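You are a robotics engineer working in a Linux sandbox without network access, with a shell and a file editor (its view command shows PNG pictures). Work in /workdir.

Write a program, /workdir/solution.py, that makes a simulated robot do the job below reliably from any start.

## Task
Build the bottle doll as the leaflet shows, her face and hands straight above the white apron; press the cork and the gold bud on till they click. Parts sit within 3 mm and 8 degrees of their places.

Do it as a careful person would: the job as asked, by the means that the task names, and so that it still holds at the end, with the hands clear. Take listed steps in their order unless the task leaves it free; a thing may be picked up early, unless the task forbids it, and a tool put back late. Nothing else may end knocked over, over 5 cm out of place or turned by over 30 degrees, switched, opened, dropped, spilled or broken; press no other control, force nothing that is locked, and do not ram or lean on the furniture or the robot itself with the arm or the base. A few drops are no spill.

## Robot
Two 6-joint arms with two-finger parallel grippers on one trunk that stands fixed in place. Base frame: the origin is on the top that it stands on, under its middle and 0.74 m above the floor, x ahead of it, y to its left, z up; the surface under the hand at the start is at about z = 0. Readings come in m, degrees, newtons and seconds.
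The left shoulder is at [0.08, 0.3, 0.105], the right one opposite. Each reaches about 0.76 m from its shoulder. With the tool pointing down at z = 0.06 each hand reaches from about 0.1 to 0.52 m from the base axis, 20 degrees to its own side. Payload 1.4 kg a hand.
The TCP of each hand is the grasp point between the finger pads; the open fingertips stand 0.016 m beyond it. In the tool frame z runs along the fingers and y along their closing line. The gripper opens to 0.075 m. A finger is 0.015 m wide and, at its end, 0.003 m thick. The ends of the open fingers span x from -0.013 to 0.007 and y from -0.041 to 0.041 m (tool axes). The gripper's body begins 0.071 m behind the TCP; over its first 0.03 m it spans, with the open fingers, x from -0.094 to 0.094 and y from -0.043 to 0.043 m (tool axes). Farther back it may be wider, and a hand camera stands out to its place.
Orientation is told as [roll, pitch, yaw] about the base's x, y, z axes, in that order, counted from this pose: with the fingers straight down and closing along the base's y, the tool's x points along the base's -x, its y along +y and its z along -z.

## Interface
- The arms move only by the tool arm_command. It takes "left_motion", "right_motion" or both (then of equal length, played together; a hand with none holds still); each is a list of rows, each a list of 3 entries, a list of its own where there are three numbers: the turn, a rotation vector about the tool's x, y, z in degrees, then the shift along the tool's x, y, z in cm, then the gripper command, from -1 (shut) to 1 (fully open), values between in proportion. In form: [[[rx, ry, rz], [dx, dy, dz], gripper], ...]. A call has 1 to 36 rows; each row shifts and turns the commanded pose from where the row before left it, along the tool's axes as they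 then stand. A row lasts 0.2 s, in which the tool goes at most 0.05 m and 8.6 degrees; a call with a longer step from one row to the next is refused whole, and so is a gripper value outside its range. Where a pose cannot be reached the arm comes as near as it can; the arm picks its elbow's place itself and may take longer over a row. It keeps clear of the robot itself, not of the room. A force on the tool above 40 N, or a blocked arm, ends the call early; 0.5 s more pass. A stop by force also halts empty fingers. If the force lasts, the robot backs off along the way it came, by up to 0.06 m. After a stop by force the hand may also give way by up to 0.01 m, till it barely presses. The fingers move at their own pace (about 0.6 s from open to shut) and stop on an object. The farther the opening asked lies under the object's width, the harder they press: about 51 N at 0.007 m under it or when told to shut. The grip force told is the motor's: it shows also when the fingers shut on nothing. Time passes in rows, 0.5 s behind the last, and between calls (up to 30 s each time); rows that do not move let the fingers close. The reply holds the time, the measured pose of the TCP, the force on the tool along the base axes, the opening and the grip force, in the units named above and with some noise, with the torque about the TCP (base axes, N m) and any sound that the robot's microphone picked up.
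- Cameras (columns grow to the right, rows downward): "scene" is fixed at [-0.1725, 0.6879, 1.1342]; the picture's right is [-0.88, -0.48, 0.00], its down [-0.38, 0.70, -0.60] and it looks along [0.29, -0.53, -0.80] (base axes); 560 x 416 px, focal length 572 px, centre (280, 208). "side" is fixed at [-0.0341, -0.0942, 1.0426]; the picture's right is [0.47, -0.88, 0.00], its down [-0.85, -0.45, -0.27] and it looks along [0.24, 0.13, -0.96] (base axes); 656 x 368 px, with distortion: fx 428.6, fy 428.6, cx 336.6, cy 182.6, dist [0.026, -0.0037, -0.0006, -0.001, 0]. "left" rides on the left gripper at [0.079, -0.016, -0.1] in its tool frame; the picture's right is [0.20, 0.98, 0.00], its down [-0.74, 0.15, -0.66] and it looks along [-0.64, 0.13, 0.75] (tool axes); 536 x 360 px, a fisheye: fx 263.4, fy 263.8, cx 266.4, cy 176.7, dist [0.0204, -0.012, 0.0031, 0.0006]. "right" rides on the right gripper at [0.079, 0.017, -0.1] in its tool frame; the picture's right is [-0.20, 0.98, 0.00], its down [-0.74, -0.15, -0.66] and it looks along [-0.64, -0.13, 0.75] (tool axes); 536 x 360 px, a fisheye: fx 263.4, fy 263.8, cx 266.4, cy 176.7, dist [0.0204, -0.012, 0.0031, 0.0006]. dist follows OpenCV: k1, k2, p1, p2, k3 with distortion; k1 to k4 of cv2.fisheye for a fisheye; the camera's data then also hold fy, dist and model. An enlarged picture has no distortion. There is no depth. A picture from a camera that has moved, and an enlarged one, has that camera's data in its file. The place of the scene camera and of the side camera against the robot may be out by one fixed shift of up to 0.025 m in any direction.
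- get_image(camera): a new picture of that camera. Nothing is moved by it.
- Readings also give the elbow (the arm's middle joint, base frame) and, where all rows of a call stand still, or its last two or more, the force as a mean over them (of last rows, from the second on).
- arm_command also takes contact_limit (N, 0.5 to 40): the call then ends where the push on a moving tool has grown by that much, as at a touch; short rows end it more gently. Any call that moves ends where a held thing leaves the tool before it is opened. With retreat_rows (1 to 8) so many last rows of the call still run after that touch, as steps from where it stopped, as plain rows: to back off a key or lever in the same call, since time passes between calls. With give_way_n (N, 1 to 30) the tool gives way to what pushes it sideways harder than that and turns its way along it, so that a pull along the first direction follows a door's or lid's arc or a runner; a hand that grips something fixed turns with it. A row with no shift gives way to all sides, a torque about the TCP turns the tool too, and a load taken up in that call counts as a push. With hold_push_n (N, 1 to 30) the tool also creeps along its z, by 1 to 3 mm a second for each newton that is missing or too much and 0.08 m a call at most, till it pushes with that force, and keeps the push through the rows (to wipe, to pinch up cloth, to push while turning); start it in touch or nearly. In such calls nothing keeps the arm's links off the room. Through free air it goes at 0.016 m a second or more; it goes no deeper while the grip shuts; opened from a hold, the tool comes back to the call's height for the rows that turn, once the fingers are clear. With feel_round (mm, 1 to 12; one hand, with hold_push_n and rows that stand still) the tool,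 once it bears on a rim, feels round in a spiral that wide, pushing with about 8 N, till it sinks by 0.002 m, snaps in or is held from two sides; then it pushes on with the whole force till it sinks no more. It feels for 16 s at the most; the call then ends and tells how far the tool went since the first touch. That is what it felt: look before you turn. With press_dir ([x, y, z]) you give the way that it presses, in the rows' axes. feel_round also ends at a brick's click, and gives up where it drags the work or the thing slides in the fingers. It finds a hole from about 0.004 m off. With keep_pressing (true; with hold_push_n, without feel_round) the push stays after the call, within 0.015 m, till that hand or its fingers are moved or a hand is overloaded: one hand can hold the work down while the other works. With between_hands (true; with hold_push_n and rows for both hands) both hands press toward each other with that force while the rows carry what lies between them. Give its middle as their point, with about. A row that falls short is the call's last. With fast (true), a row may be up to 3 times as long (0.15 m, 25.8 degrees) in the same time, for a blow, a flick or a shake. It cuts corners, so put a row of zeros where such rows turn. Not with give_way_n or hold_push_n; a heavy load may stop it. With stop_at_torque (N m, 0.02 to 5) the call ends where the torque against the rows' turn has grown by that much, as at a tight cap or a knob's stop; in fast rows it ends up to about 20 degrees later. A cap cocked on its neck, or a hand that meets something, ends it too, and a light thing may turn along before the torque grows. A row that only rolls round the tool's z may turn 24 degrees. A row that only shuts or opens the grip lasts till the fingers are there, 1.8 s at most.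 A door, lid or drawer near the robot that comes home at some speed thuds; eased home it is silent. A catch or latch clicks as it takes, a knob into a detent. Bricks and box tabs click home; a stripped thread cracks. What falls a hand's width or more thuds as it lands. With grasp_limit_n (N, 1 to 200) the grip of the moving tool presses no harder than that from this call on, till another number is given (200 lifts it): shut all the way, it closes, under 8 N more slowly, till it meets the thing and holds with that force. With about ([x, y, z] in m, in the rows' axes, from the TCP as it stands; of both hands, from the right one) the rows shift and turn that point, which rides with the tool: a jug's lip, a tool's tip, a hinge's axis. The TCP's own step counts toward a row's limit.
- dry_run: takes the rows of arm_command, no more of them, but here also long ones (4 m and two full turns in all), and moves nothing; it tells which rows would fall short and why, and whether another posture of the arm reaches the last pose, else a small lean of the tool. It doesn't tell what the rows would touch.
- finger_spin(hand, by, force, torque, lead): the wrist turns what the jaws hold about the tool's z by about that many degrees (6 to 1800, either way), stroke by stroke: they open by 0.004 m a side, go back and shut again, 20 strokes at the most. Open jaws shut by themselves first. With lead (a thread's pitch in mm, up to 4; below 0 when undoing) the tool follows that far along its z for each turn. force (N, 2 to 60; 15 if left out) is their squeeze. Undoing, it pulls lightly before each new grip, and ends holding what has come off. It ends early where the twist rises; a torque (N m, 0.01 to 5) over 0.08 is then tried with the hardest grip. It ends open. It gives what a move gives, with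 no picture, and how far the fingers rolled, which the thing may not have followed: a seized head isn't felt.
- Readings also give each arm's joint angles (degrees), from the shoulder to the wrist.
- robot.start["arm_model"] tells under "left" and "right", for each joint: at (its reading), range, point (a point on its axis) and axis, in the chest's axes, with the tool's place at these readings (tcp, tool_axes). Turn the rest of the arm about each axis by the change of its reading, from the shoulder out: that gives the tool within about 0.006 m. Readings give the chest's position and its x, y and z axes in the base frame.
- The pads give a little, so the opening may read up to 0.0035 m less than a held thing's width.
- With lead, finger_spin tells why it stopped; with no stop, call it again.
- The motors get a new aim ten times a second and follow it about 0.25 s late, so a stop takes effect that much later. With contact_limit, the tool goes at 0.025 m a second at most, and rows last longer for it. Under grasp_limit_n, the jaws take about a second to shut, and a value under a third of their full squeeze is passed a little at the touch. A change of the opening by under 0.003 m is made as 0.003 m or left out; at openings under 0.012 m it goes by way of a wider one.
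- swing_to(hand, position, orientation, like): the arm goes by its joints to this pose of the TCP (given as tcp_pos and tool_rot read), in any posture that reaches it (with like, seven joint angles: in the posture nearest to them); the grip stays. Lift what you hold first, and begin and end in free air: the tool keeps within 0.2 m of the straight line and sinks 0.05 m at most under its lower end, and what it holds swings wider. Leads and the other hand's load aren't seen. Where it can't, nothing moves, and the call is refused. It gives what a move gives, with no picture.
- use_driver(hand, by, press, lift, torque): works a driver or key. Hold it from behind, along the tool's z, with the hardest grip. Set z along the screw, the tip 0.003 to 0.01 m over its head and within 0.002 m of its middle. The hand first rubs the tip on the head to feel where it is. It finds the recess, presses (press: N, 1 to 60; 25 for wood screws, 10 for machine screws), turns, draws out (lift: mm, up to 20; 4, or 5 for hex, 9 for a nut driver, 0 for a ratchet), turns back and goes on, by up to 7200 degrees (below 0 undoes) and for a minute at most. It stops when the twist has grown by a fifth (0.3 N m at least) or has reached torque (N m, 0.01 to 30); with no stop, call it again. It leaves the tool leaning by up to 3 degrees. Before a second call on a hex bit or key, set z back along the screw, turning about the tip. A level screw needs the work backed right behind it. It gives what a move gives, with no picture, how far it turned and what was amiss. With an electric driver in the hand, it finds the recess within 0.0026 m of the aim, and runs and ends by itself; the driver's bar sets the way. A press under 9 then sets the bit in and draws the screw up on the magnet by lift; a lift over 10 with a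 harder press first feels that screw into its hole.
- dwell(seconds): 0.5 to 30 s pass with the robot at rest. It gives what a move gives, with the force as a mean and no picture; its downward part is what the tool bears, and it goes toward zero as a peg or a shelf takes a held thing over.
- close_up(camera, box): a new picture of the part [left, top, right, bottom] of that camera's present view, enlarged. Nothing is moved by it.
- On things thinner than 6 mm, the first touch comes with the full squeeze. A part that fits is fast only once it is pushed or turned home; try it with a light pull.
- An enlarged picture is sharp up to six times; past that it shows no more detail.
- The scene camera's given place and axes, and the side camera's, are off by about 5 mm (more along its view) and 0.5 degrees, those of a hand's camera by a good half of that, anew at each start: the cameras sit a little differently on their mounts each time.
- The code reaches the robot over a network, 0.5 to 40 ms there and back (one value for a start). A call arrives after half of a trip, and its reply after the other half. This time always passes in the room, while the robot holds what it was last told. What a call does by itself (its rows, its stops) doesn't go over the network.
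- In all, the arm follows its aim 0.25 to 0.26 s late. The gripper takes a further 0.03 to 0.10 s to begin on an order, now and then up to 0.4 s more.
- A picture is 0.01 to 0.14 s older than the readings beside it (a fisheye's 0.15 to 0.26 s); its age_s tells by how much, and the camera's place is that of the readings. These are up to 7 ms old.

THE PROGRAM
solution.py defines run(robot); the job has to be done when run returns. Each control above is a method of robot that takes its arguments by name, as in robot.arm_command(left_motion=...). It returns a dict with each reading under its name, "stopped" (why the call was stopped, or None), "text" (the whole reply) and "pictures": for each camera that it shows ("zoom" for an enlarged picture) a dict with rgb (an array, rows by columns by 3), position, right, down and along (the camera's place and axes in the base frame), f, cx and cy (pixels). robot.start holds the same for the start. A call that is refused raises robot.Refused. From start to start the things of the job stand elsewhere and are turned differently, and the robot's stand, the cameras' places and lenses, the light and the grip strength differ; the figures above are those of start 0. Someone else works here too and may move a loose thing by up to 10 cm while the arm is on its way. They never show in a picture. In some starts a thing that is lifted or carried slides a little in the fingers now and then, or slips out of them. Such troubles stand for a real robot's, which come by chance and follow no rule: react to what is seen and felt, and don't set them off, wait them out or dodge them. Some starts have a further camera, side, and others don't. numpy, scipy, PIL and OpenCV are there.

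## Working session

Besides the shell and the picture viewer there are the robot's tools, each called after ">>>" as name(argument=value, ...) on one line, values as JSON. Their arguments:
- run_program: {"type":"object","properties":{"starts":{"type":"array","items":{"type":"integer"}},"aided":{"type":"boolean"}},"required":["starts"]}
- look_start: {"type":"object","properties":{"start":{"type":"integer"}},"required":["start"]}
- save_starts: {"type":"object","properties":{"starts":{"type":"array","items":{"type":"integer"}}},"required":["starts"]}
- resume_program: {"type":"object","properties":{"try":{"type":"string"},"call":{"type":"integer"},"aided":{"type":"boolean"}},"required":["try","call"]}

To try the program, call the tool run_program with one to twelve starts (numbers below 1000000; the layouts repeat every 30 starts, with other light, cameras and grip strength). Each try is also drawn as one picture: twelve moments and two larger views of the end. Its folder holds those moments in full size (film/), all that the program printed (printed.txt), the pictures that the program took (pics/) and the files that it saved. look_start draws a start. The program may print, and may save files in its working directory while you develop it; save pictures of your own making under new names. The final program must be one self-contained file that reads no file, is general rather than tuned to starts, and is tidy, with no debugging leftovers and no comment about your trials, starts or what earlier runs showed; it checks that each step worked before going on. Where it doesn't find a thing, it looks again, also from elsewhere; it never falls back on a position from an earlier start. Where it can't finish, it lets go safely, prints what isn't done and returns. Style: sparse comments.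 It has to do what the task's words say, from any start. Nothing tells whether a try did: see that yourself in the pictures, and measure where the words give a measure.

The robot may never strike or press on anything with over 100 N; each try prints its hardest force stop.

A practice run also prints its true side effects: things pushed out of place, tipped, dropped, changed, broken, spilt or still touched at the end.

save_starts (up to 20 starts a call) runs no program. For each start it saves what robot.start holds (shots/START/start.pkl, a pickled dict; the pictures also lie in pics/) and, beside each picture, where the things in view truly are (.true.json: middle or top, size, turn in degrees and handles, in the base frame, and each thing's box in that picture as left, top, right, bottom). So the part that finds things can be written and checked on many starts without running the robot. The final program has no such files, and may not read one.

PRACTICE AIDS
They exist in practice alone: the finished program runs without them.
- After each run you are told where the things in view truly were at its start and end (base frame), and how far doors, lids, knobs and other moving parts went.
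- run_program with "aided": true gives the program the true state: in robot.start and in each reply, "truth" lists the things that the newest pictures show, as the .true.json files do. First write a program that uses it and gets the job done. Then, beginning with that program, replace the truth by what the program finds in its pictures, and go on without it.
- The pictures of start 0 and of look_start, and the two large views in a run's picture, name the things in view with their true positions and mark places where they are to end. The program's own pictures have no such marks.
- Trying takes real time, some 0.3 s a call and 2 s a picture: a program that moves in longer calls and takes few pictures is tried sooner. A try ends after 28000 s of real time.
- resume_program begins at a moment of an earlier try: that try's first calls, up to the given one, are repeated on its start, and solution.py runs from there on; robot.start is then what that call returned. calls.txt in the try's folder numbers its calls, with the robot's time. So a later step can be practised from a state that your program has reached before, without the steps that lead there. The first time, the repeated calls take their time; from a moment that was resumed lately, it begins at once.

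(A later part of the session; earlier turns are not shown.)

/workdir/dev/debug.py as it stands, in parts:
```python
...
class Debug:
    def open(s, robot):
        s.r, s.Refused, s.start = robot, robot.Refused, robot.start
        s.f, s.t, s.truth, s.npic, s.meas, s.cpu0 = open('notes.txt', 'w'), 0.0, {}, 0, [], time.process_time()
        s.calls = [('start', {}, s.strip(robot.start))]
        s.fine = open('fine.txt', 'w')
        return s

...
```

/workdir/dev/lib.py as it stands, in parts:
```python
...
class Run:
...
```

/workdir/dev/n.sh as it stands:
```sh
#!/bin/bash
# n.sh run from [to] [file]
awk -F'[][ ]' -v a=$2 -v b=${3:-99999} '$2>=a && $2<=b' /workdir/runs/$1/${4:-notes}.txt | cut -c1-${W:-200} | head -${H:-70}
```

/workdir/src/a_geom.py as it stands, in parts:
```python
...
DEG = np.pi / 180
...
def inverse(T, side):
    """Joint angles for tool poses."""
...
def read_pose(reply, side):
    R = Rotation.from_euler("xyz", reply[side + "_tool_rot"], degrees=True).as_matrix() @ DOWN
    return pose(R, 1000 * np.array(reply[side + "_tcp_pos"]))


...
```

```bash
cd /workdir && for d in runs/015_start*; do echo "== $d"; grep -h "SETBACK\|GIVE UP\|lean \[\|sits bud\|set down" $d/notes.txt | cut -c1-150; done
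```

```text
== runs/015_start106
[77 169s c62] set down bottle off[0.4 0.3 0. ] tilt 0.0/0 dyaw -0.8
[535 765s c164] lean [ 4.4 -2.   0. ] off[ 1.7  1.  -0.4] tilt 2.7/2
[542 771s c165] lean [0.1 0.4 0. ] off[ 2.3  0.3 -0.4] tilt 2.6/1
[558 792s c171] sits bud [1.7 0.4 0.8 0. ] off[ 1.4  0.6 -0.2] tilt 0.6/1 | off[ 2.6  0.7 -0.1] tilt 0.3/0 dyaw -0.5
[573 806s c179] sits bud [1.6 0.5 0.7 0. ] off[ 1.3  0.5 -0.1] tilt 0.5/1 | off[ 2.7  0.5 -0.1] tilt 0.4/0 dyaw -0.5
== runs/015_start64
[59 146s c59] SETBACK the right arm stopped: right hand out of reach, approached as far as the arm can
[62 152s c59] SETBACK the right arm stopped: stopped in row 5 (right hand): the held thing left the tool; the commanded pose is now the measured one
[64 158s c60] SETBACK the doll isn't where it was
[110 241s c76] set down bottle off[-0.9  1.   0. ] tilt 0.0/0 dyaw 78.0
[137 282s c82] set down bottle off[ 0.6 -0.2 -0. ] tilt 0.1/0 dyaw -1.9
[393 627s c140] SETBACK the pad isn't as it was
[419 678s c151] SETBACK the pad isn't as it was
[444 731s c164] SETBACK the pad isn't as it was
[660 1024s c211] lean [1.3 2.  0. ] off[ 1.3 -0.3 -0.5] tilt 2.1/2
[667 1030s c212] lean [0.4 0.7 0. ] off[ 1.1 -0.9 -0.3] tilt 2.0/1
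[682 1048s c218] sits bud [ 0.9  0.3  0.6 -0. ] off[ 0.9 -1.6 -0.3] tilt 0.4/0 | off[ 2.  -0.9 -0. ] tilt 0.3/0 dyaw 0.8
[697 1062s c226] sits bud [ 1.2  0.3  0.7 -0. ] off[ 0.7 -1.4 -0.2] tilt 0.4/0 | off[ 1.9 -0.8 -0. ] tilt 0.4/0 dyaw 0.8
== runs/015_start65
[80 175s c68] set down bottle off[-0.6 -1.   0. ] tilt 0.1/0 dyaw -1.5
[86 192s c78] SETBACK the sash isn't as it was
[92 205s c82] SETBACK the sash isn't as it was
[120 261s c96] SETBACK the sash isn't as it was
[359 596s c156] SETBACK the head isn't as it was
[639 963s c215] lean [-0.1 -0.   0. ] off[ 1.8 -1.5 -0.5] tilt 0.6/0
[655 982s c221] sits bud [0.2 0.2 0.2 0. ] off[ 1.8 -2.  -0.3] tilt 0.3/0 | off[ 1.4 -1.5 -0. ] tilt 0.3/0 dyaw 0.1
[670 996s c228] sits bud [0.5 0.2 0.2 0. ] off[ 1.5 -1.7 -0.3] tilt 0.4/0 | off[ 1.3 -1.1 -0. ] tilt 0.5/0 dyaw 0.1
== runs/015_start66
[77 164s c60] set down bottle off[-0.3  0.7 -0. ] tilt 0.1/0 dyaw -0.7
[133 248s c78] SETBACK the bodice isn't as it was
[298 476s c123] set down head off[2.4 1.1 0.1] tilt 0.0/0 dyaw 0.0
[541 805s c176] SETBACK the bud isn't as it was
[555 832s c179] set down bud off[1.3 0.2 0. ] tilt 0.0/0
[595 884s c186] lean [5.5 0.9 0. ] off[ 1.1  0.6 -0.3] tilt 2.2/2
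[601 890s c188] lean [ 1.8 -0.   0. ] off[ 1.3  0.9 -0.4] tilt 1.7/1
[603 890s c189] lean [2.1 0.  0. ] off[ 1.4  0.9 -0.5] tilt 1.7/1
[620 914s c194] sits bud [2.5 0.1 1.2 0. ] off[ 0.9  1.3 -0.4] tilt 0.9/1 | off[ 2.   1.6 -0.1] tilt 0.3/0 dyaw -0.2
[637 942s c204] lean [2.1 0.  0. ] off[ 4.2 -2.7 -0.8] tilt 21.4/1
[643 947s c205] lean [0.2 0.3 0. ] off[ 4.7 -2.5 -1. ] tilt 21.3/1
[657 966s c209] sits bud [ 1.5  0.3  0.9 -0. ] off[ 0.9  0.2 -0.3] tilt 0.8/1 | off[ 2.4  1.9 -0.1] tilt 0.4/0 dyaw -0.6
[673 981s c220] sits bud [ 2.2  0.   0.5 -0. ] off[ 1.4  0.9 -0.5] tilt 0.5/1 | off[ 2.2  1.8 -0.1] tilt 0.4/0 dyaw -0.6
== runs/015_start67
[80 179s c64] set down bottle off[ 2.3  0.4 -0. ] tilt 0.1/0 dyaw 0.5
[264 417s c104] SETBACK the left arm stopped: left hand out of reach, approached as far as the arm can
[440 723s c178] GIVE UP the pad can't be found
== runs/015_start69
[78 166s c63] set down bottle off[ 3.2 -0.8  0. ] tilt 0.1/0 dyaw -0.1
[133 248s c80] SETBACK the bodice isn't as it was
[553 820s c178] lean [1.5 0.8 0. ] off[ 1.8 -0.  -0.5] tilt 1.2/1
[558 825s c179] lean [0.2 0.2 0. ] off[ 1.5  0.2 -0.5] tilt 1.0/1
[574 845s c185] sits bud [0.9 0.2 0.4 0. ] off[ 1.3  0.3 -0.3] tilt 0.1/0 | off[ 1.3  0.5 -0. ] tilt 0.3/0 dyaw -0.1
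[589 858s c194] sits bud [1.  0.2 0.5 0. ] off[ 1.1  0.4 -0.3] tilt 0.2/0 | off[1.1 0.6 0. ] tilt 0.4/0 dyaw -0.2
== runs/015_start72
[85 192s c70] set down bottle off[-1.3 -0.1  0. ] tilt 0.1/0 dyaw -1.6
[112 247s c82] SETBACK the sash isn't as it was
[117 258s c87] SETBACK the sash isn't as it was
[195 379s c112] SETBACK the bodice isn't as it was
[607 935s c214] lean [-2.5 -4.6 -0. ] off[-1.   0.4 -0.7] tilt 2.9/2
[614 941s c216] lean [-0.5 -0.3  0. ] off[-0.9  0.5 -0.6] tilt 2.7/1
[629 959s c221] sits bud [ 0.9  0.1  0.5 -0. ] off[-1.3  0.3 -0.4] tilt 0.9/1 | off[-0.8  0.8 -0.1] tilt 0.4/0 dyaw -0.0
[644 972s c230] sits bud [0.7 0.2 0.5 0. ] off[-1.3  0.2 -0.4] tilt 0.9/1 | off[-0.7  0.7 -0.1] tilt 0.5/0 dyaw -0.2
== runs/015_start77
[88 189s c66] set down bottle off[0.5 0.4 0. ] tilt 0.1/0 dyaw -1.7
[483 715s c152] SETBACK the small pot sticks
[504 738s c157] SETBACK the small pot sticks
[583 839s c174] lean [0.9 1.2 0. ] off[-0.2  1.9 -0.8] tilt 0.7/1
[589 844s c175] lean [0.5 0.5 0. ] off[-0.1  3.  -0.5] tilt 0.5/0
[604 862s c181] sits bud [ 0.8 -0.1  0.4 -0. ] off[ 0.1  2.1 -0.7] tilt 0.0/0 | off[ 0.6  2.2 -0.1] tilt 0.4/0 dyaw 0.6
[619 875s c189] sits bud [ 1.2 -0.1  0.5 -0. ] off[-0.1  2.  -0.8] tilt 0.1/0 | off[ 0.5  2.3 -0.2] tilt 0.6/0 dyaw 0.4
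== runs/015_start79
[65 160s c64] SETBACK the right arm stopped: right hand out of reach, approached as far as the arm can
[99 216s c70] set down bottle off[-1.1  0.8 -0.1] tilt 0.1/0 dyaw 0.5
[560 826s c170] lean [-3.7  3.  -0. ] off[-1.8  0.8 -0.4] tilt 3.5/2
[567 833s c171] lean [-1.2  0.8  0. ] off[-0.8  1.7 -0.7] tilt 3.3/1
[574 839s c172] lean [0.1 0.1 0. ] off[-0.4  1.9 -0.8] tilt 3.4/1
[589 857s c178] sits bud [ 1.5 -0.2  0.7 -0. ] off[-0.6  1.4 -0.9] tilt 0.8/1 | off[-0.9  1.5 -0.2] tilt 0.3/0 dyaw 0.4
[604 870s c185] sits bud [ 1.6 -0.1  0.7 -0. ] off[-0.5  1.3 -0.8] tilt 0.9/1 | off[-0.4  1.2 -0.2] tilt 0.4/0 dyaw 0.3
== runs/015_start80
[77 167s c65] set down bottle off[ 0.2  0.9 -0. ] tilt 0.1/0 dyaw 1.2
[412 617s c141] SETBACK the large pot sticks
[420 627s c144] SETBACK the large pot has shifted in the fingers
[552 783s c169] lean [0.8 0.5 0. ] off[ 2.3 -0.5 -0.3] tilt 0.9/0
[559 789s c170] lean [0.5 0.8 0. ] off[ 2.1 -0.3 -0.4] tilt 0.7/0
[562 791s c171] lean [0.1 0.4 0. ] off[ 2.5  0.3 -0.4] tilt 0.7/0
[579 810s c180] sits bud [ 1.1 -0.1  0.5  0. ] off[ 2.2  1.2 -0.6] tilt 0.7/0 | off[1.9 1.2 0. ] tilt 0.3/0 dyaw 1.3
[594 829s c188] sits bud [ 1.3 -0.4  0.2  0. ] off[ 2.7  1.6 -0.9] tilt 0.5/0 | off[2.7 1.4 0.1] tilt 0.4/0 dyaw 1.0
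== runs/015_start87
[86 188s c63] set down bottle off[ 0.7 -1.4  0. ] tilt 0.1/0 dyaw 0.1
[425 646s c136] SETBACK the large pot isn't as it was
[567 829s c165] lean [0.6 0.6 0. ] off[ 2.5  0.  -0.2] tilt 0.8/0
[583 848s c172] sits bud [ 4.  -1.5 25.   0. ] off[ 8.7  4.2 -2.8] tilt 24.7/0 | off[2.8 0.7 0.1] tilt 0.3/0 dyaw 0.1
[588 864s c177] SETBACK the bud isn't as it was
[596 873s c182] sits bud [0.9 0.1 2.3 0. ] off[ 2.5  0.9 -0.3] tilt 2.0/0 | off[3.3 1.  0.1] tilt 0.3/0 dyaw -0.0
[612 890s c193] sits bud [ 3.5 -1.2 24.7  0. ] off[ 8.3  4.2 -2.5] tilt 24.3/0 | off[3.3 1.  0.1] tilt 0.4/0 dyaw -0.1
[617 908s c199] SETBACK the bud isn't as it was
[653 980s c224] sits bud [ 0.4  0.5 25.2  0. ] off[ 4.7  2.9 -0.9] tilt 24.8/0 | off[3.4 0.9 0.1] tilt 0.4/0 dyaw -0.1
== runs/015_start88
[81 185s c70] set down bottle off[3.1 2.7 0. ] tilt 0.1/0 dyaw 0.2
[304 494s c122] SETBACK the head isn't as it was
[561 831s c172] lean [ 1.6  4.3 -0. ] off[-0.6  2.1 -0.7] tilt 1.8/1
[567 836s c173] lean [-0.3 -0.1 -0. ] off[-0.1  2.  -0.6] tilt 1.9/0
[582 854s c178] sits bud [ 0.5 -0.1  0.5 -0. ] off[-1.   2.2 -0.7] tilt 0.5/0 | off[-0.5  3.  -0.1] tilt 0.2/0 dyaw 0.5
[597 868s c187] sits bud [ 0.8 -0.   0.5 -0. ] off[-1.1  2.1 -0.6] tilt 0.4/0 | off[-0.4  2.7 -0. ] tilt 0.3/0 dyaw 0.4
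```

View /workdir/runs/015_start64/film.png

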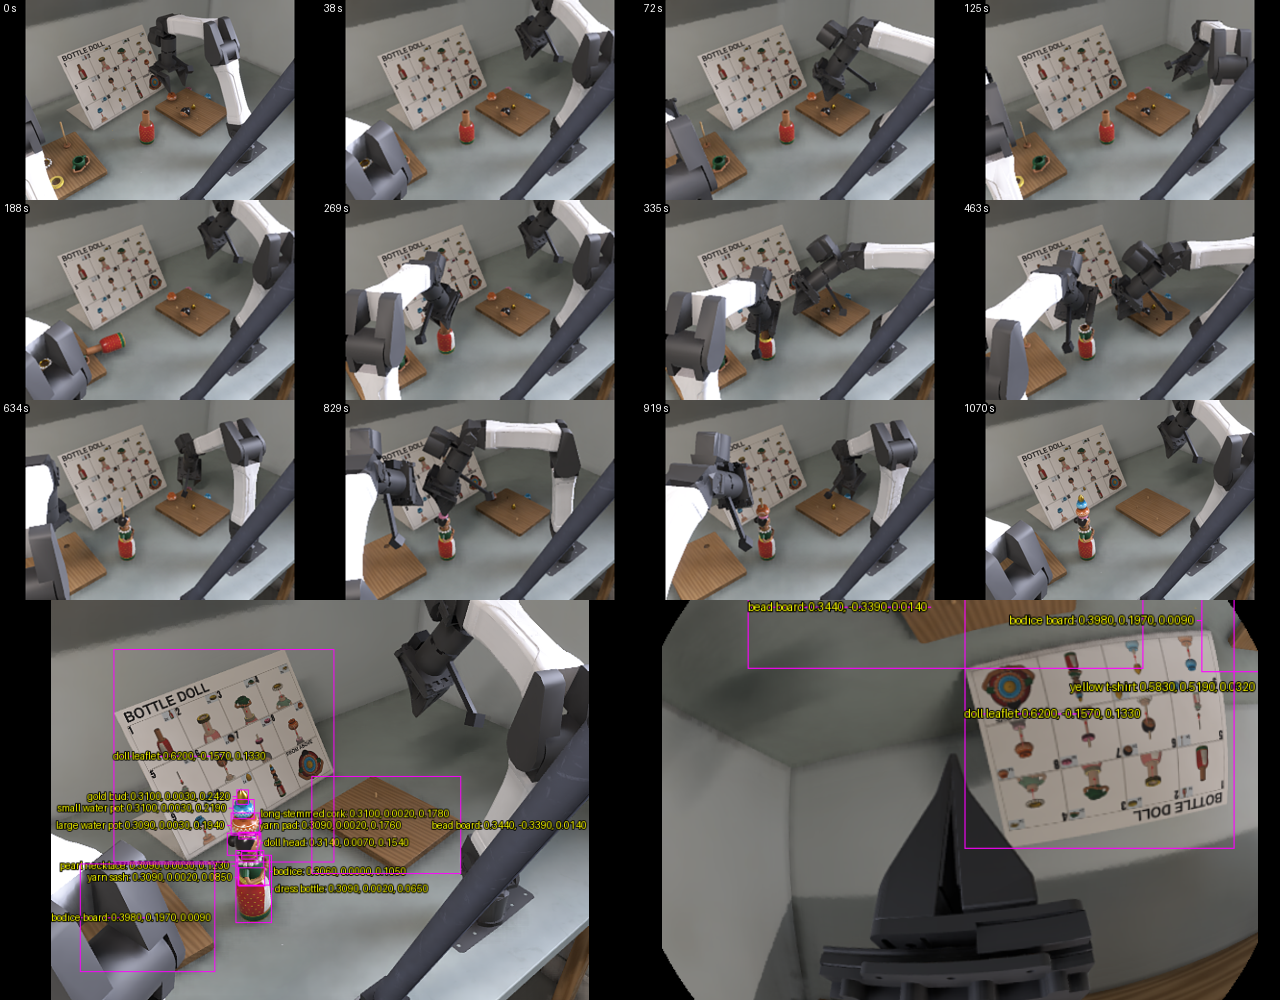

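```bash
cd /workdir && W=220 H=14 dev/n.sh 015_start64 48 66 fine; echo; W=220 H=10 dev/n.sh 015_start79 58 68 fine; echo; W=220 H=10 dev/n.sh 015_start67 258 268 fine; sed -n '/class Run/,/^class/p' dev/lib.py | head -40; sed -n 57,63p runs/015_start64/calls.txt | cut -c1-250
```

```text
[49 118s c50] identify large pot [(0.6, 0.48, 0), (0.6, 0.48, 0), (0.6, 0.48, 0), (0.59, 0.48, 0), (0.59, 0.48, 0), (0.59, 0.48, 0)]
[49 118s c50]    see p20 r large pot sc 0.48 n 617 pt 0.81 su -2.0 d 0.0 0.0 off[-0.7 -1.9  4.9] tilt 0.4/0
[49 118s c50] found large pot off[-2.1 -1.7  0.1] tilt 0.0/0
[49 118s c51] candidate small pot [ 368. -460.    0.] 0.7441349
[49 118s c51] candidate small pot [ 620. -408.    0.] 0.08617186
[49 118s c51] candidate small pot [ 336. -304.   18.] 0.07965796
[49 118s c51] candidate small pot [ 352. -132.    0.] 0.0597957
[51 125s c54] identify small pot [(0.52, 0.55, 19), (0.51, 0.55, 19), (0.51, 0.55, 19), (0.51, 0.55, 19), (0.51, 0.55, 19), (0.19, 0.15, 116)]
[51 125s c54]    see p21 r small pot sc 0.55 n 446 pt 0.91 su -2.0 d 0.0 0.0 off[-3.2 -0.1  2.9] tilt 19.1/19
[51 125s c54] found small pot off[-3.2 -0.1  2.9] tilt 19.1/19
[51 125s c54] candidate bud [ 340. -340.   18.] 0.7149672
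[51 125s c54] candidate bud [460. 156.  18.] 0.27180448
[51 125s c54] candidate bud [ 472. -316.    0.] 0.2573792
[51 125s c54] candidate bud [632. 416.   0.] 0.20405903

[58 144s c62] apron 179.0 57.26785420486054
[58 144s c62]    see p24 r bottle sc 0.45 n 332 pt 0.79 su 2.5 d 2.2 177.4 off[ 0.4  0.4 -0. ] tilt 0.1/0 dyaw 97.3
[63 156s c64]    see p25 r bottle sc 0.51 n 324 pt 0.85 su 1.8 d 1.2 50.6 off[ 0.7  0.6 -0. ] tilt 0.2/0 dyaw 46.7
[64 159s c64]   reply: None [('right hand out of reach, approached as far as the arm can', 'row 6 (row 6: joint 4 at its end (1 is at the shoulder); short by 0.003 m and 5.0 degrees)')]
[65 160s c64]   reply: None [('right hand out of reach, approached as far as the arm can', 'row 2 (row 2: joint 4 at its end (1 is at the shoulder); short by 0.004 m and 5.0 degrees)')]
[65 160s c64] SETBACK the right arm stopped: right hand out of reach, approached as far as the arm can

[258 410s c104] press 1.5 [ 0.5 10.3  0.3  0. ] lag [-0.2 -0.3  0.3] [-0.4, -1.1, 1.5] False 5.0
[259 411s c104] press 3.0 [0.4 9.1 0.1 0. ] lag [-0.8 -0.1  1.2] [0.6, -1.3, 3.7] False 5.0
[260 412s c104] press 6.0 [0.6 7.6 0.3 0. ] lag [0.6 0.5 1.5] [0.4, -1.0, 5.3] False 5.0
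[261 414s c104] press 9.0 [1.5 4.1 1.  0. ] lag [1.2 1.5 3.5] [1.7, -2.9, 10.5] False 5.0
[262 415s c104] press 12.0 [2.3 2.7 1.3 0. ] lag [0.6 0.2 1.4] [1.2, 0.1, 12.0] False 5.0
[263 416s c104] press 15.0 [2.7 1.7 1.6 0. ] lag [-0.1 -0.6  1. ] [-0.2, 0.8, 14.3] False 5.0
[264 417s c104]   reply: None [('left hand out of reach, approached as far as the arm can', 'row 1 (row 1: the arm would meet the other arm; short by 0.007 m and 1.0 degrees)')]
[264 417s c104] SETBACK the left arm stopped: left hand out of reach, approached as far as the arm can
[267 420s c104]   reply: None [('heard', 'snap')]
class Run:
    def __init__(s,d):
        s.dir=d;L=pickle.load(open(d+'/log.pkl','rb'));s.calls,s.meas=L['calls'],L['meas']
        s.files=sorted(f for f in glob.glob(d+'/pics/*.png') if not os.path.basename(f).startswith('000_'))
        s.files.sort(key=lambda f:int(os.path.basename(f).split('_')[0]))
        s.piccalls=[i for i,c in enumerate(s.calls) if c[0] in('get_image','close_up')]
        s.start=s.calls[0][2]
        for k,p in s.start['pictures'].items():
            if os.path.exists(f'{d}/pics/000_{k}.png'): p['rgb']=rgb_of(f'{d}/pics/000_{k}.png')
    def data(s,n):
        c=s.calls[s.piccalls[n-1]];d=dict(list(c[2]['pictures'].values())[0]);d['rgb']=rgb_of(s.files[n-1]);return d,c[1]['camera']
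    def pic(s,n): return Picture(*s.data(n))
    def reply(s,n):
        return next(c[2] for c in s.calls[s.piccalls[n-1]::-1] if 'left_tcp_pos' in c[2])
    def truth(s,n=None):
        out={}
        for c in s.calls[:1 if n is None else s.piccalls[n-1]+1]: out.update({TRUE[t['name']]:t for t in c[2].get('truth',[]) if t['name'] in TRUE})
        return out
def scatter(panels,cols,size=(260,200)):
    ims=[]
    for title,x,y,lim in panels:
        im=np.full((size[1],size[0],3),255,np.uint8);x0,x1,y0,y1=lim
        P=lambda a,b:(int((a-x0)/(x1-x0)*size[0]),int((y1-b)/(y1-y0)*size[1]))
        cv2.line(im,P(x0,0),P(x1,0),(190,)*3);cv2.line(im,P(0,y0),P(0,y1),(190,)*3);cv2.rectangle(im,(0,0),size,(0,0,0))
        for a,b in zip(x,y): cv2.circle(im,P(a,np.clip(b,y0,y1)),2,(200,0,0),-1)
        cv2.putText(im,title,(4,14),0,.45,(0,0,0));ims.append(im)
    cv2.imwrite('/tmp/a.png',np.vstack([np.hstack(ims[i:i+cols]) for i in range(0,len(ims),cols)]))
57 142.1 s close_up
58 144.9 s arm_command
59 146.0 s arm_command
60 147.4 s arm_command
61 149.9 s arm_command
62 151.7 s arm_command
63 158.2 s arm_command
```

```bash
cd /workdir && W=260 H=30 dev/n.sh 015_start64 56 66 fine; python3 - <<'EOF'
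exec(open('/workdir/dev/lib.py').read())
np.set_printoptions(precision=1,suppress=True)
for d,side,a,b in (('015_start64','right',55,64),('015_start79','right',58,68)):
    r=Run('runs/'+d)
    for i in range(a,b):
        c=r.calls[i]
        if c[0]!='arm_command': print(i,c[0]);continue
        rep=c[2];k=[k for k in c[1] if 'motion' in k][0]
        t=[x for x in rep.get('truth',[]) if 'bottle' in x['name']]
        print(i,k,len(c[1][k]),rep[side+'_joint angles'],inverse(read_pose(rep,side),side)/DEG,rep[side+'_tcp_pos'],rep[side+'_finger_gap'],rep[side+'_contact_force'],rep['stopped'],[v for k,v in rep.items() if 'reach' in k],[(x['centre'],x['tilt']) for x in t])
EOF
```

```text
[57 142s c59] apron -142.99999999999997 64.19640512317696
[57 142s c59]    see p23 r bottle sc 0.51 n 331 pt 0.84 su 1.7 d 3.0 142.9 off[ 3.  -1.   0.1] tilt 0.1/0 dyaw -67.9
[58 145s c59]   reply: None [('right hand out of reach, approached as far as the arm can', 'row 8 (row 8: joint 4 at its end (1 is at the shoulder); short by 0.001 m and 4.0 degrees)')]
[59 146s c59]   reply: None [('right hand out of reach, approached as far as the arm can', 'row 2 (row 2: joint 4 at its end (1 is at the shoulder); short by 0.002 m and 4.0 degrees)')]
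[59 146s c59] SETBACK the right arm stopped: right hand out of reach, approached as far as the arm can
[62 152s c59]   reply: stopped in row 5 (right hand): the held thing left the tool; the commanded pose is now the measured one [('heard', 'thud'), ('stopped in row 5 (right hand)', 'the held thing left the tool; the commanded pose is now the measured one')]
[62 152s c59] SETBACK the right arm stopped: stopped in row 5 (right hand): the held thing left the tool; the commanded pose is now the measured one
[64 158s c60]    see p24 r bottle sc 0.00 n 336 pt 0.19 su -1.0 UNSEEN d 0.2 44.3 off[ -39.  -146.    36.1] tilt 0.1/89 dyaw -103.9
[64 158s c60] SETBACK the doll isn't where it was
55 right_motion 11 [35.2, -4.7, 0.0, 81.7, 48.2, 97.2, 52.9] [35.2 -4.7 81.8 48.1 -7.2 52.9] [0.3845, -0.0538, 0.3198] 0.0473 [-1.7, -1.2, -2.3] None [] [([0.328, -0.094, 0.065], 0)]
56 right_motion 9 [44.1, 5.2, 0.0, 91.5, 69.6, 108.4, 58.4] [ 44.1   5.2  91.4  69.6 -18.4  58.4] [0.3085, -0.0826, 0.1573] 0.0473 [1.1, 0.0, 0.6] None [] [([0.328, -0.094, 0.065], 0)]
57 close_up
58 right_motion 23 [43.5, 15.5, 0.0, 81.4, 87.7, 111.4, 107.7] [ 43.6  15.5  81.4  87.6 -21.4 107.8] [0.3178, -0.0849, 0.1451] 0.0473 [-1.3, -1.4, -0.5] None ['row 8 (row 8: joint 4 at its end (1 is at the shoulder); short by 0.001 m and 4.0 degrees)'] [([0.328, -0.094, 0.065], 0)]
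59 right_motion 16 [43.2, 15.7, 0.0, 81.5, 87.6, 110.8, 110.2] [ 43.3  15.6  81.5  87.6 -20.9 110.2] [0.3195, -0.0842, 0.1438] 0.0473 [1.7, 2.7, 1.9] None ['row 2 (row 2: joint 4 at its end (1 is at the shoulder); short by 0.002 m and 4.0 degrees)'] [([0.328, -0.094, 0.065], 0)]
60 right_motion 3 [43.0, 15.7, 0.0, 81.4, 87.7, 110.6, 110.2] [ 43.   15.7  81.4  87.7 -20.6 110.2] [0.3197, -0.0847, 0.1436] 0.0235 [0.2, -0.7, -0.3] None [] [([0.326, -0.095, 0.066], 2)]
61 right_motion 9 [37.1, -12.4, 0.0, 80.7, 79.6, 94.5, 105.3] [ 37.1 -12.4  80.7  79.6  -4.5 105.3] [0.2878, -0.0907, 0.3099] 0.0235 [-1.5, -0.6, -6.3] None [] [([0.32, -0.071, 0.237], 33)]
62 right_motion 10 [20.6, 4.4, 0.0, 80.3, 76.7, 74.1, 95.4] [20.6  4.4 80.3 76.6 15.9 95.4] [0.3601, -0.0936, 0.2418] 0.0 [0.3, 0.0, 0.6] stopped in row 5 (right hand): the held thing left the tool; the commanded pose is now the measured one [] [([0.37, 0.051, 0.029], 89)]
63 right_motion 29 [16.0, 4.7, 0.0, 92.2, 64.1, 60.6, -100.3] [  16.     4.7   92.2   64.1   29.4 -100.3] [0.4109, -0.1534, 0.1739] 0.0 [1.1, -0.3, 0.2] None [] [([0.37, 0.051, 0.029], 89)]
58 close_up
59 right_motion 3 [20.3, 21.9, 0.0, 71.9, 55.2, 78.7, -65.0] [ 20.3  22.   71.8  55.2  11.3 -65. ] [0.5099, -0.1404, 0.1741] 0.047 [-0.6, -1.3, -1.2] None [] [([0.475, -0.039, 0.065], 0)]
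60 left_motion 17 [20.3, 21.9, 0.0, 71.9, 55.2, 78.7, -65.0] [ 20.3  22.   71.8  55.2  11.3 -65. ] [0.5099, -0.1404, 0.174] 0.047 [-0.8, 0.1, -1.0] None [] [([0.475, -0.039, 0.065], 0)]
61 right_motion 6 [23.5, 19.4, 0.0, 54.8, 52.9, 78.9, -44.7] [ 23.5  19.4  54.9  52.9  11.1 -44.8] [0.5197, -0.0983, 0.3066] 0.047 [-2.1, -1.0, -2.9] None [] [([0.475, -0.039, 0.065], 0)]
62 right_motion 15 [38.5, 35.8, 0.0, 52.6, 71.6, 112.8, 42.9] [ 38.5  35.7  52.7  71.5 -22.8  42.9] [0.4503, -0.0368, 0.151] 0.047 [-1.1, -2.4, -1.5] None [] [([0.475, -0.039, 0.065], 0)]
63 close_up
64 right_motion 10 [39.4, 44.9, 0.0, 41.3, 87.5, 119.4, 76.8] [ 39.5  44.9  41.4  87.4 -29.4  76.9] [0.4459, -0.0398, 0.1281] 0.047 [-2.1, -1.5, -0.1] None ['row 6 (row 6: joint 4 at its end (1 is at the shoulder); short by 0.003 m and 5.0 degrees)'] [([0.475, -0.039, 0.065], 1)]
65 right_motion 6 [39.6, 44.2, 0.0, 43.6, 86.6, 119.7, 79.4] [ 39.6  44.2  43.5  86.7 -29.7  79.4] [0.4445, -0.0399, 0.1246] 0.047 [-0.2, 1.6, 1.3] None ['row 2 (row 2: joint 4 at its end (1 is at the shoulder); short by 0.004 m and 5.0 degrees)'] [([0.475, -0.04, 0.065], 1)]
66 right_motion 9 [35.0, 18.1, 0.0, 36.6, 77.9, 104.5, 75.1] [ 35.   18.2  36.3  78.1 -14.6  75.1] [0.4211, -0.0481, 0.3722] 0.047 [-0.8, -1.2, -2.3] None [] [([0.475, -0.039, 0.065], 0)]
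67 right_motion 13 [-20.4, -13.3, 0.0, 87.7, 73.7, 81.0, -19.9] [-20.4 -13.3  87.7  73.7   9.  -19.8] [0.3181, -0.3839, 0.2594] 0.047 [0.9, -0.2, -0.2] None [] [([0.475, -0.039, 0.065], 0)]
```

```bash
cd /workdir && grep -n "pad" runs/015_start67/fine.txt | grep -v "see p" | head -14 | cut -c1-200; echo; W=200 H=60 dev/n.sh 015_start64 385 470 fine | grep -v "candidate\|lower\|reply" | cut -c1-190 | head -50
```

```text
61:[44 96s c41] candidate pad [ 244. -304.    0.] 0.5319251
62:[44 96s c41] candidate pad [ 292. -104.   18.] 0.12688872
63:[44 96s c41] candidate pad [ 156. -236.   18.] 0.106251724
64:[44 96s c41] candidate pad [328.  80.   0.] 0.10539147
65:[46 108s c44] identify pad [(-0.66, 0.14, 55), (-0.71, 0.14, 56), (-0.72, 0.14, 57), (-0.72, 0.13, 56), (-0.76, 0.12, 60), (-0.81, 0.15, 49)]
325:[389 597s c130] candidate pad [ 248. -304.    0.] 0.6123807
326:[389 597s c130] candidate pad [260. 256.  18.] 0.09776212
327:[389 597s c130] candidate pad [256. 168.  18.] 0.089358196
328:[389 597s c130] candidate pad [ 224. -100.   18.] 0.08877828
329:[391 607s c136] identify pad [(-0.9, 0.13, 112), (-0.91, 0.13, 112), (-0.91, 0.13, 112), (-0.92, 0.13, 112), (-0.95, 0.13, 112), (-1.12, 0.13, 68)]
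331:[394 616s c138] identify pad [(-1.05, 0.12, 67), (-1.08, 0.09, 65), (-1.09, 0.09, 65), (-1.09, 0.09, 65), (-1.09, 0.09, 65), (-1.43, 0.04, 5)]
335:[398 621s c142] identify pad [(-0.25, 0.14, 90), (-0.26, 0.14, 90), (-0.27, 0.13, 90), (-0.31, 0.11, 89), (-0.31, 0.12, 90), (-0.43, 0.15, 70)]
354:[414 654s c148] candidate pad [ 248. -304.    0.] 0.5493759
355:[414 654s c148] candidate pad [ 148. -248.    0.] 0.09428812

[385 612s c136]    see p108 r cork sc 0.28 n 138 pt 0.81 su 2.9 d 2.6 1.9 off[ 1.5 -0.7  0.3] tilt 0.6/1
[386 612s c137]    see p109 r head sc 0.37 n 141 pt 0.82 su 1.6 d 2.1 1.0 off[ 1.1 -1.4 -0.4] tilt 0.5/1 dyaw 0.2
[386 612s c137] sits head [0.2 0.7 0.6 0.8] off[ 1.1 -1.4 -0.4] tilt 0.5/1 dyaw 0.2 | off[ 1.8 -0.2 -0.1] tilt 0.3/0 dyaw 0.5
[386 612s c137] DONE head
[386 612s c137] plan pad right 1.6
[389 620s c137]    see p110 r pad sc 0.68 n 31 pt 0.77 su 0.7 d 0.6 0.3 off[-0.1 -1.3 -0. ] tilt 0.1/0
[391 622s c138]    see p111 r pad sc 0.00 n 0 pt 0.00 su -1.0 UNSEEN d 0.0 0.0 off[-0.1 -1.3 -0. ] tilt 0.1/0
[392 622s c140] identify pad [(-0.35, 0.1, 58), (-0.36, 0.1, 58), (-0.39, 0.11, 92), (-0.39, 0.11, 59), (-0.4, 0.1, 59), (-0.41, 0.1, 91)]
[392 622s c140]    see p112 r pad sc 0.10 n 70 pt 0.19 su -2.0 UNSEEN d 0.0 0.0 
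[393 627s c140] SETBACK the pad isn't as it was
[410 659s c143] board left board 0.48925433
[410 659s c143] board right board 0.49852443
[410 659s c143]    see p119 l left board sc 0.56 n 261 pt 0.67 su 1.9 d 2.2 0.7 off[ 0.2 -1.9 -0.1] tilt 0.0/0 dyaw 0.5
[410 659s c143]    see p119 l left board sc 0.63 n 182 pt 0.75 su 1.1 d 1.8 0.2 off[ 0.  -2.  -0.1] tilt 0.0/0 dyaw 0.5
[410 659s c143]    see p119 l left board sc 0.64 n 205 pt 0.77 su 0.6 d 0.7 0.3 off[ 0.1 -2.  -0.1] tilt 0.0/0 dyaw 0.5
[410 659s c143]    see p119 r right board sc 0.60 n 254 pt 0.72 su 0.6 d 0.4 0.2 off[ 0.7 -2.5 -0.1] tilt 0.0/0 dyaw 0.0
[410 659s c143]    see p119 r right board sc 0.54 n 216 pt 0.64 su 4.2 d 2.2 0.3 off[ 0.2 -2.5 -0.1] tilt 0.0/0 dyaw 0.0
[410 659s c143]    see p119 r right board sc 0.69 n 125 pt 0.83 su 1.0 d 1.1 0.2 off[ 0.3 -2.4 -0.1] tilt 0.0/0 dyaw 0.0
[410 659s c144]    see p119 r right board sc 0.67 n 102 pt 0.80 su 1.0 d 0.4 0.2 off[ 0.2 -2.4 -0.1] tilt 0.0/0 dyaw 0.1
[410 659s c144]    see p119 l left board sc 0.55 n 261 pt 0.66 su 1.7 d 1.9 0.6 off[-0.1 -1.8 -0.1] tilt 0.0/0 dyaw 0.5
[410 659s c144]    see p119 l left board sc 0.63 n 182 pt 0.75 su 1.0 d 1.5 0.2 off[-0.3 -1.9 -0.1] tilt 0.0/0 dyaw 0.5
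[410 659s c144]    see p119 l left board sc 0.64 n 205 pt 0.77 su 0.6 d 0.8 0.3 off[-0.2 -1.9 -0.1] tilt 0.0/0 dyaw 0.5
[410 659s c144]    see p119 r right board sc 0.60 n 254 pt 0.71 su 0.6 d 0.3 0.2 off[ 0.3 -2.4 -0.1] tilt 0.0/0 dyaw 0.1
[410 659s c144]    see p119 r right board sc 0.54 n 216 pt 0.64 su 4.0 d 1.8 0.3 off[ 0.  -2.4 -0.1] tilt 0.0/0 dyaw 0.1
[410 659s c144]    see p119 r right board sc 0.69 n 125 pt 0.83 su 0.9 d 1.0 0.2 off[ 0.  -2.4 -0.1] tilt 0.0/0 dyaw 0.1
[410 659s c145]    see p119 r right board sc 0.67 n 102 pt 0.80 su 1.0 d 0.3 0.1 off[ 0.1 -2.4 -0.1] tilt 0.0/0 dyaw 0.1
[410 659s c145]    see p119 r left board sc 0.46 n 126 pt 0.55 su 4.1 d 0.8 0.4 off[-0.4 -1.8 -0.1] tilt 0.0/0 dyaw 0.5
[410 659s c145]    see p119 r left board sc 0.45 n 75 pt 0.54 su 2.5 d 1.8 0.2 off[-0.4 -1.8 -0.1] tilt 0.0/0 dyaw 0.5
[412 666s c149] identify pad [(0.45, 0.59, 1), (0.45, 0.59, 1), (0.45, 0.59, 1), (0.45, 0.59, 1), (0.45, 0.59, 1), (0.45, 0.59, 1)]
[412 666s c149]    see p120 r pad sc 0.59 n 259 pt 0.94 su -2.0 d 0.0 0.0 off[-2.3 -2.1  3.4] tilt 1.2/0
[412 666s c149] found pad off[-1.  -2.   0.1] tilt 0.0/0
[412 666s c149] plan pad right 3.79
[415 673s c150]    see p121 r pad sc 0.53 n 60 pt 0.83 su 1.7 d 0.7 1.0 off[-0.5 -1.7  0. ] tilt 0.0/0
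[417 675s c150]    see p122 r pad sc 0.62 n 25 pt 0.68 su -1.0 UNSEEN d 0.4 0.2 off[-0.5 -1.7  0. ] tilt 0.0/0
[418 675s c151] identify pad [(-1.2, 0.0, 0), (-1.2, 0.0, 0), (-1.22, 0.0, 60), (-1.23, 0.0, 12), (-1.23, 0.0, 12), (-1.24, 0.0, 12)]
[418 675s c151]    see p123 r pad sc 0.00 n 0 pt 0.00 su -2.0 UNSEEN d 0.0 0.0 
[419 678s c151] SETBACK the pad isn't as it was
[436 708s c153] board left board 0.43955344
[436 708s c153] board right board 0.48354188
[436 708s c153]    see p130 l left board sc 0.54 n 260 pt 0.65 su 1.5 d 1.3 0.5 off[-0.3 -1.7 -0.1] tilt 0.0/0 dyaw 0.4
[436 708s c153]    see p130 l left board sc 0.60 n 227 pt 0.72 su 1.6 d 2.0 0.4 off[-0.2 -1.8 -0.1] tilt 0.0/0 dyaw 0.4
[436 708s c153]    see p130 l left board sc 0.42 n 132 pt 0.50 su 2.7 d 2.0 1.2 off[-0.1 -1.9 -0.1] tilt 0.0/0 dyaw 0.4
[436 708s c153]    see p130 r right board sc 0.53 n 236 pt 0.64 su 0.9 d 0.6 0.3 off[ 0.2 -2.5 -0.2] tilt 0.0/0 dyaw 0.1
[436 708s c154]    see p130 r right board sc 0.70 n 132 pt 0.84 su 1.1 d 1.0 0.1 off[ 0.3 -2.5 -0.2] tilt 0.0/0 dyaw 0.1
[436 708s c154]    see p130 r right board sc 0.68 n 104 pt 0.81 su 0.5 d 0.2 0.2 off[ 0.2 -2.4 -0.2] tilt 0.0/0 dyaw 0.1
[436 708s c154]    see p130 r right board sc 0.46 n 178 pt 0.55 su 0.9 d 1.0 0.2 off[ 0.2 -2.4 -0.2] tilt 0.0/0 dyaw 0.1
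[436 708s c154]    see p130 l left board sc 0.55 n 259 pt 0.65 su 1.3 d 1.2 0.5 off[-0.1 -1.8 -0.1] tilt 0.0/0 dyaw 0.4
[436 708s c154]    see p130 l left board sc 0.61 n 227 pt 0.74 su 1.5 d 1.7 0.3 off[ 0.  -1.9 -0.1] tilt 0.0/0 dyaw 0.4
[436 708s c154]    see p130 l left board sc 0.41 n 132 pt 0.50 su 2.6 d 2.0 1.2 off[ 0.  -1.9 -0.1] tilt 0.0/0 dyaw 0.4
[436 708s c155]    see p130 r right board sc 0.53 n 237 pt 0.64 su 0.8 d 0.5 0.3 off[ 0.2 -2.4 -0.2] tilt 0.0/0 dyaw 0.1
```

```bash
cd /workdir && sed -n '/^class Fit/,/^def paint_score/p' src/d_fit.py; C=4 S=400 python3 dev/show.py 015_start64 110 111 121 122; grep -h "sash" runs/015_start65/fine.txt | sed -n 3,28p | cut -c1-170; grep -h "sash" runs/015_start72/fine.txt | sed -n 8,28p | cut -c1-170
```

```text
class Fit:
    """A pose T in the camera frame; the picture asks for a twist d about it with root @ d = rest."""

    def __init__(self, T, root=None, rest=None, score=0.0, count=0):
        self.T, self.root, self.rest, self.score, self.count = T, root, rest, score, count
        self.points, self.length = None, 0.0


def refine(shape, pic, T, reaches, covers=(), prior=None, most=400):
    """Pulls the shape's edges onto the picture's. prior is a pose with the root of its information."""
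    fit = Fit(T)
    for reach in reaches:
        X, m, inner, outer = shape.outline(inv(T)[:3, 3], most)
        seen = in_view(pic, apply(T, X), covers)
        if seen.sum() < 12:
            return Fit(T)
        X, m, inner, outer = X[seen], m[seen], inner[seen], outer[seen]
        offset, weight, pixel = edge_candidates(pic, apply(T, X), m @ T[:3, :3].T, inner, outer, reach)
        J, rows = np.c_[m, np.cross(X, m)], np.arange(len(X))
        floor = 0.06 + 0.5 * pixel + 0.002 * shape.radius
        H0, g0 = np.diag([1e-3] * 3 + [4.0] * 3), np.zeros(6)
        if prior is not None:
            H0, g0 = H0 + prior[1].T @ prior[1], prior[1].T @ prior[1] @ untwist(inv(T) @ prior[0])
        d = np.zeros(6)
        for width in reach * np.array([0.7, 0.5, 0.35, 0.25, 0.18, 0.12]):
            sigma = np.maximum(width, floor)
            miss = offset - (J @ d)[:, None]
            match = weight * np.exp(-0.5 * (miss / sigma[:, None]) ** 2)
            best = match.argmax(1)
            match = match[rows, best]
            w = match / (match + 0.15) / sigma ** 2 * min(1, 120 / len(X))
            H, g = (J.T * w) @ J, (J.T * w) @ offset[rows, best]
            d = np.linalg.solve(H + H0, g + g0)
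        T = T @ twist(d)
        values, vectors = np.linalg.eigh(H)
        root = (vectors * np.sqrt(np.maximum(values, 1e-9))).T
        rest = vectors.T @ (g - H @ d) / np.sqrt(np.maximum(values, 1e-9))
        worth = np.where(inner == outer, 0.35, 1)
        fit = Fit(T, root, rest, float(match @ worth / worth.sum()), len(X))
        fit.points, fit.length = (X, m, offset[rows, best] - J @ d, match), worth.sum()
    return fit


def apron_turn(pic, T, covers):
    """How far the bottle at pose T has to be turned for its apron to match the picture, and the doubt in that."""
    turns = spaced(-180, 178, 2) * DEG
    z, angle = grid(spaced(20, 64, 4), turns)
    N = np.c_[np.cos(angle), np.sin(angle), 0 * angle]
    X = apply(T, N * dress_radius(z)[:, None] + np.outer(z, EZ))
    facing = -np.sum(N @ T[:3, :3].T * unit(X), -1)
    seen = np.flatnonzero((facing > 0.3) & in_view(pic, X, covers))
    if len(seen) < 40:
        return 0.0, 0.0
    F = features(sample(pic, pic.project(X[seen])[None], 1.4))[0]
    white = np.clip((0.3 - F[:, 1]) / 0.12, -1, 1) * facing[seen]
    agreement = (np.abs(wrap(angle[seen] - turns[:, None])) < half_apron(z[seen])) @ white
    if agreement[len(turns) // 2] > agreement.max() - 25:
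        return 0.0, 0.0
    likely = turns[agreement > agreement.max() - 6]
    middle = np.angle(np.exp(1j * likely).sum())
    return middle, 3 * DEG + wrap(likely - middle).std()


def paint_score(shape, pic, T, covers=(), most=500):
[36 72s c21] candidate sash [584. 540.   0.] 0.523083
[36 72s c21] candidate sash [616. 540.   0.] 0.33480683
[38 76s c24] identify sash [(0.31, 0.39, 65), (0.31, 0.4, 65), (0.1, 0.19, 63), (0.1, 0.19, 63), (0.1, 0.19, 63), (0.0, 0.05, 80)]
[38 76s c24]    see p15 l sash sc 0.39 n 225 pt 0.91 su -2.0 d 0.0 0.0 off[224.8 199.8  -1.1] tilt 64.8/0
[38 76s c24] found sash off[224.8 199.8  -1.1] tilt 64.8/0
[80 175s c73] plan sash left None
[84 188s c74]    see p29 l sash sc 0.04 n 393 pt 0.79 su -1.0 UNSEEN d 3.5 1.6 off[224.2 200.   -2.5] tilt 65.1/0
[85 188s c78] identify sash [(0.35, 0.41, 21), (0.31, 0.36, 22), (0.07, 0.08, 34), (0.04, 0.12, 7), (0.04, 0.08, 61), (0.03, 0.07, 39)]
[85 188s c78]    see p30 l sash sc 0.41 n 225 pt 0.82 su -2.0 d 0.0 0.0 off[203.4 212.6  -8.5] tilt 21.3/0
[86 192s c78] SETBACK the sash isn't as it was
[86 192s c79] plan sash left 1.25
[90 201s c80]    see p31 l sash sc 0.15 n 234 pt 0.86 LOOSE su -1.0 UNSEEN d 11.3 14.0 off[203.4 212.6  -8.5] tilt 21.3/0
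[91 201s c82] identify sash [(0.15, 0.26, 41), (0.09, 0.18, 55), (0.08, 0.18, 38), (0.08, 0.18, 38), (0.08, 0.18, 38), (0.08, 0.18, 38)]
[91 201s c82]    see p32 l sash sc 0.26 n 225 pt 0.85 su -2.0 UNSEEN d 0.0 0.0 
[92 205s c82] SETBACK the sash isn't as it was
[111 236s c89] candidate sash [516. 540.   0.] 0.5918267
[111 236s c89] candidate sash [584. 540.   0.] 0.5355271
[111 236s c89] candidate sash [276. 332.  18.] 0.52438384
[111 236s c89] candidate sash [548. 540.   0.] 0.33629072
[113 245s c92] identify sash [(0.37, 0.44, 60), (0.37, 0.44, 60), (0.37, 0.44, 60), (0.13, 0.21, 57), (0.13, 0.21, 57), (0.01, 0.07, 98)]
[113 245s c92]    see p41 l sash sc 0.44 n 223 pt 0.90 su -2.0 d 0.0 0.0 off[221.6 196.3   1.9] tilt 59.8/0
[113 245s c92] found sash off[221.6 196.3   1.9] tilt 59.8/0
[113 245s c93] plan sash left 1.77
[116 254s c93]    see p42 l sash sc 0.37 n 194 pt 0.89 su 6.4 d 2.6 8.1 off[220.7 195.3   2.8] tilt 55.3/0
[118 256s c94]    see p43 l sash sc 0.05 n 298 pt 0.89 su -1.0 UNSEEN d 0.7 0.5 off[220.7 195.3   2.8] tilt 55.3/0
[119 256s c96] identify sash [(0.17, 0.26, 44), (0.1, 0.19, 39), (0.09, 0.19, 39), (0.09, 0.14, 60), (0.09, 0.11, 60), (0.07, 0.17, 40)]
[40 83s c27]    see p16 l sash sc 0.10 n 603 pt 0.93 su -2.0 UNSEEN d 0.0 0.0 
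[104 224s c77] candidate sash [520. 540.   0.] 0.6084327
[104 224s c77] candidate sash [580. 540.   0.] 0.5436121
[104 224s c77] candidate sash [280. 324.  18.] 0.40998352
[104 224s c77] candidate sash [612. 536.   0.] 0.3471237
[106 233s c80] identify sash [(0.36, 0.44, 60), (0.36, 0.44, 60), (0.36, 0.43, 60), (0.1, 0.2, 57), (0.1, 0.2, 57), (0.0, 0.07, 76)]
[106 233s c80]    see p39 l sash sc 0.44 n 224 pt 0.92 su -2.0 d 0.0 0.0 off[222.4 205.3   0. ] tilt 60.1/0
[106 233s c80] found sash off[222.4 205.3   0. ] tilt 60.1/0
[106 233s c81] plan sash left 1.13
[109 242s c82]    see p40 l sash sc 0.38 n 194 pt 0.93 su 6.8 d 3.8 8.5 off[220.8 204.    1.8] tilt 55.3/0
[111 244s c82]    see p41 l sash sc 0.43 n 192 pt 0.93 LOOSE su 4.9 d 4.5 12.8 off[218.8 200.6   3.2] tilt 43.3/0
[112 247s c82] SETBACK the sash isn't as it was
[112 247s c83] plan sash left 1.4
[115 254s c84]    see p42 l sash sc 0.16 n 193 pt 0.74 LOOSE su -1.0 UNSEEN d 4.4 6.8 off[218.8 200.6   3.2] tilt 43.3/0
[116 254s c86] identify sash [(0.15, 0.25, 45), (0.09, 0.17, 38), (0.06, 0.16, 41), (0.06, 0.16, 41), (0.06, 0.15, 41), (-0.01, 0.06, 103)]
[116 254s c86]    see p43 l sash sc 0.25 n 224 pt 0.91 su -2.0 UNSEEN d 0.0 0.0 
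[117 258s c87] SETBACK the sash isn't as it was
[134 288s c93] candidate sash [280. 324.  18.] 0.5364377
[134 288s c93] candidate sash [520. 540.   0.] 0.5116913
[134 288s c93] candidate sash [580. 540.   0.] 0.42002076
[134 288s c93] candidate sash [612. 536.   0.] 0.26156765
```

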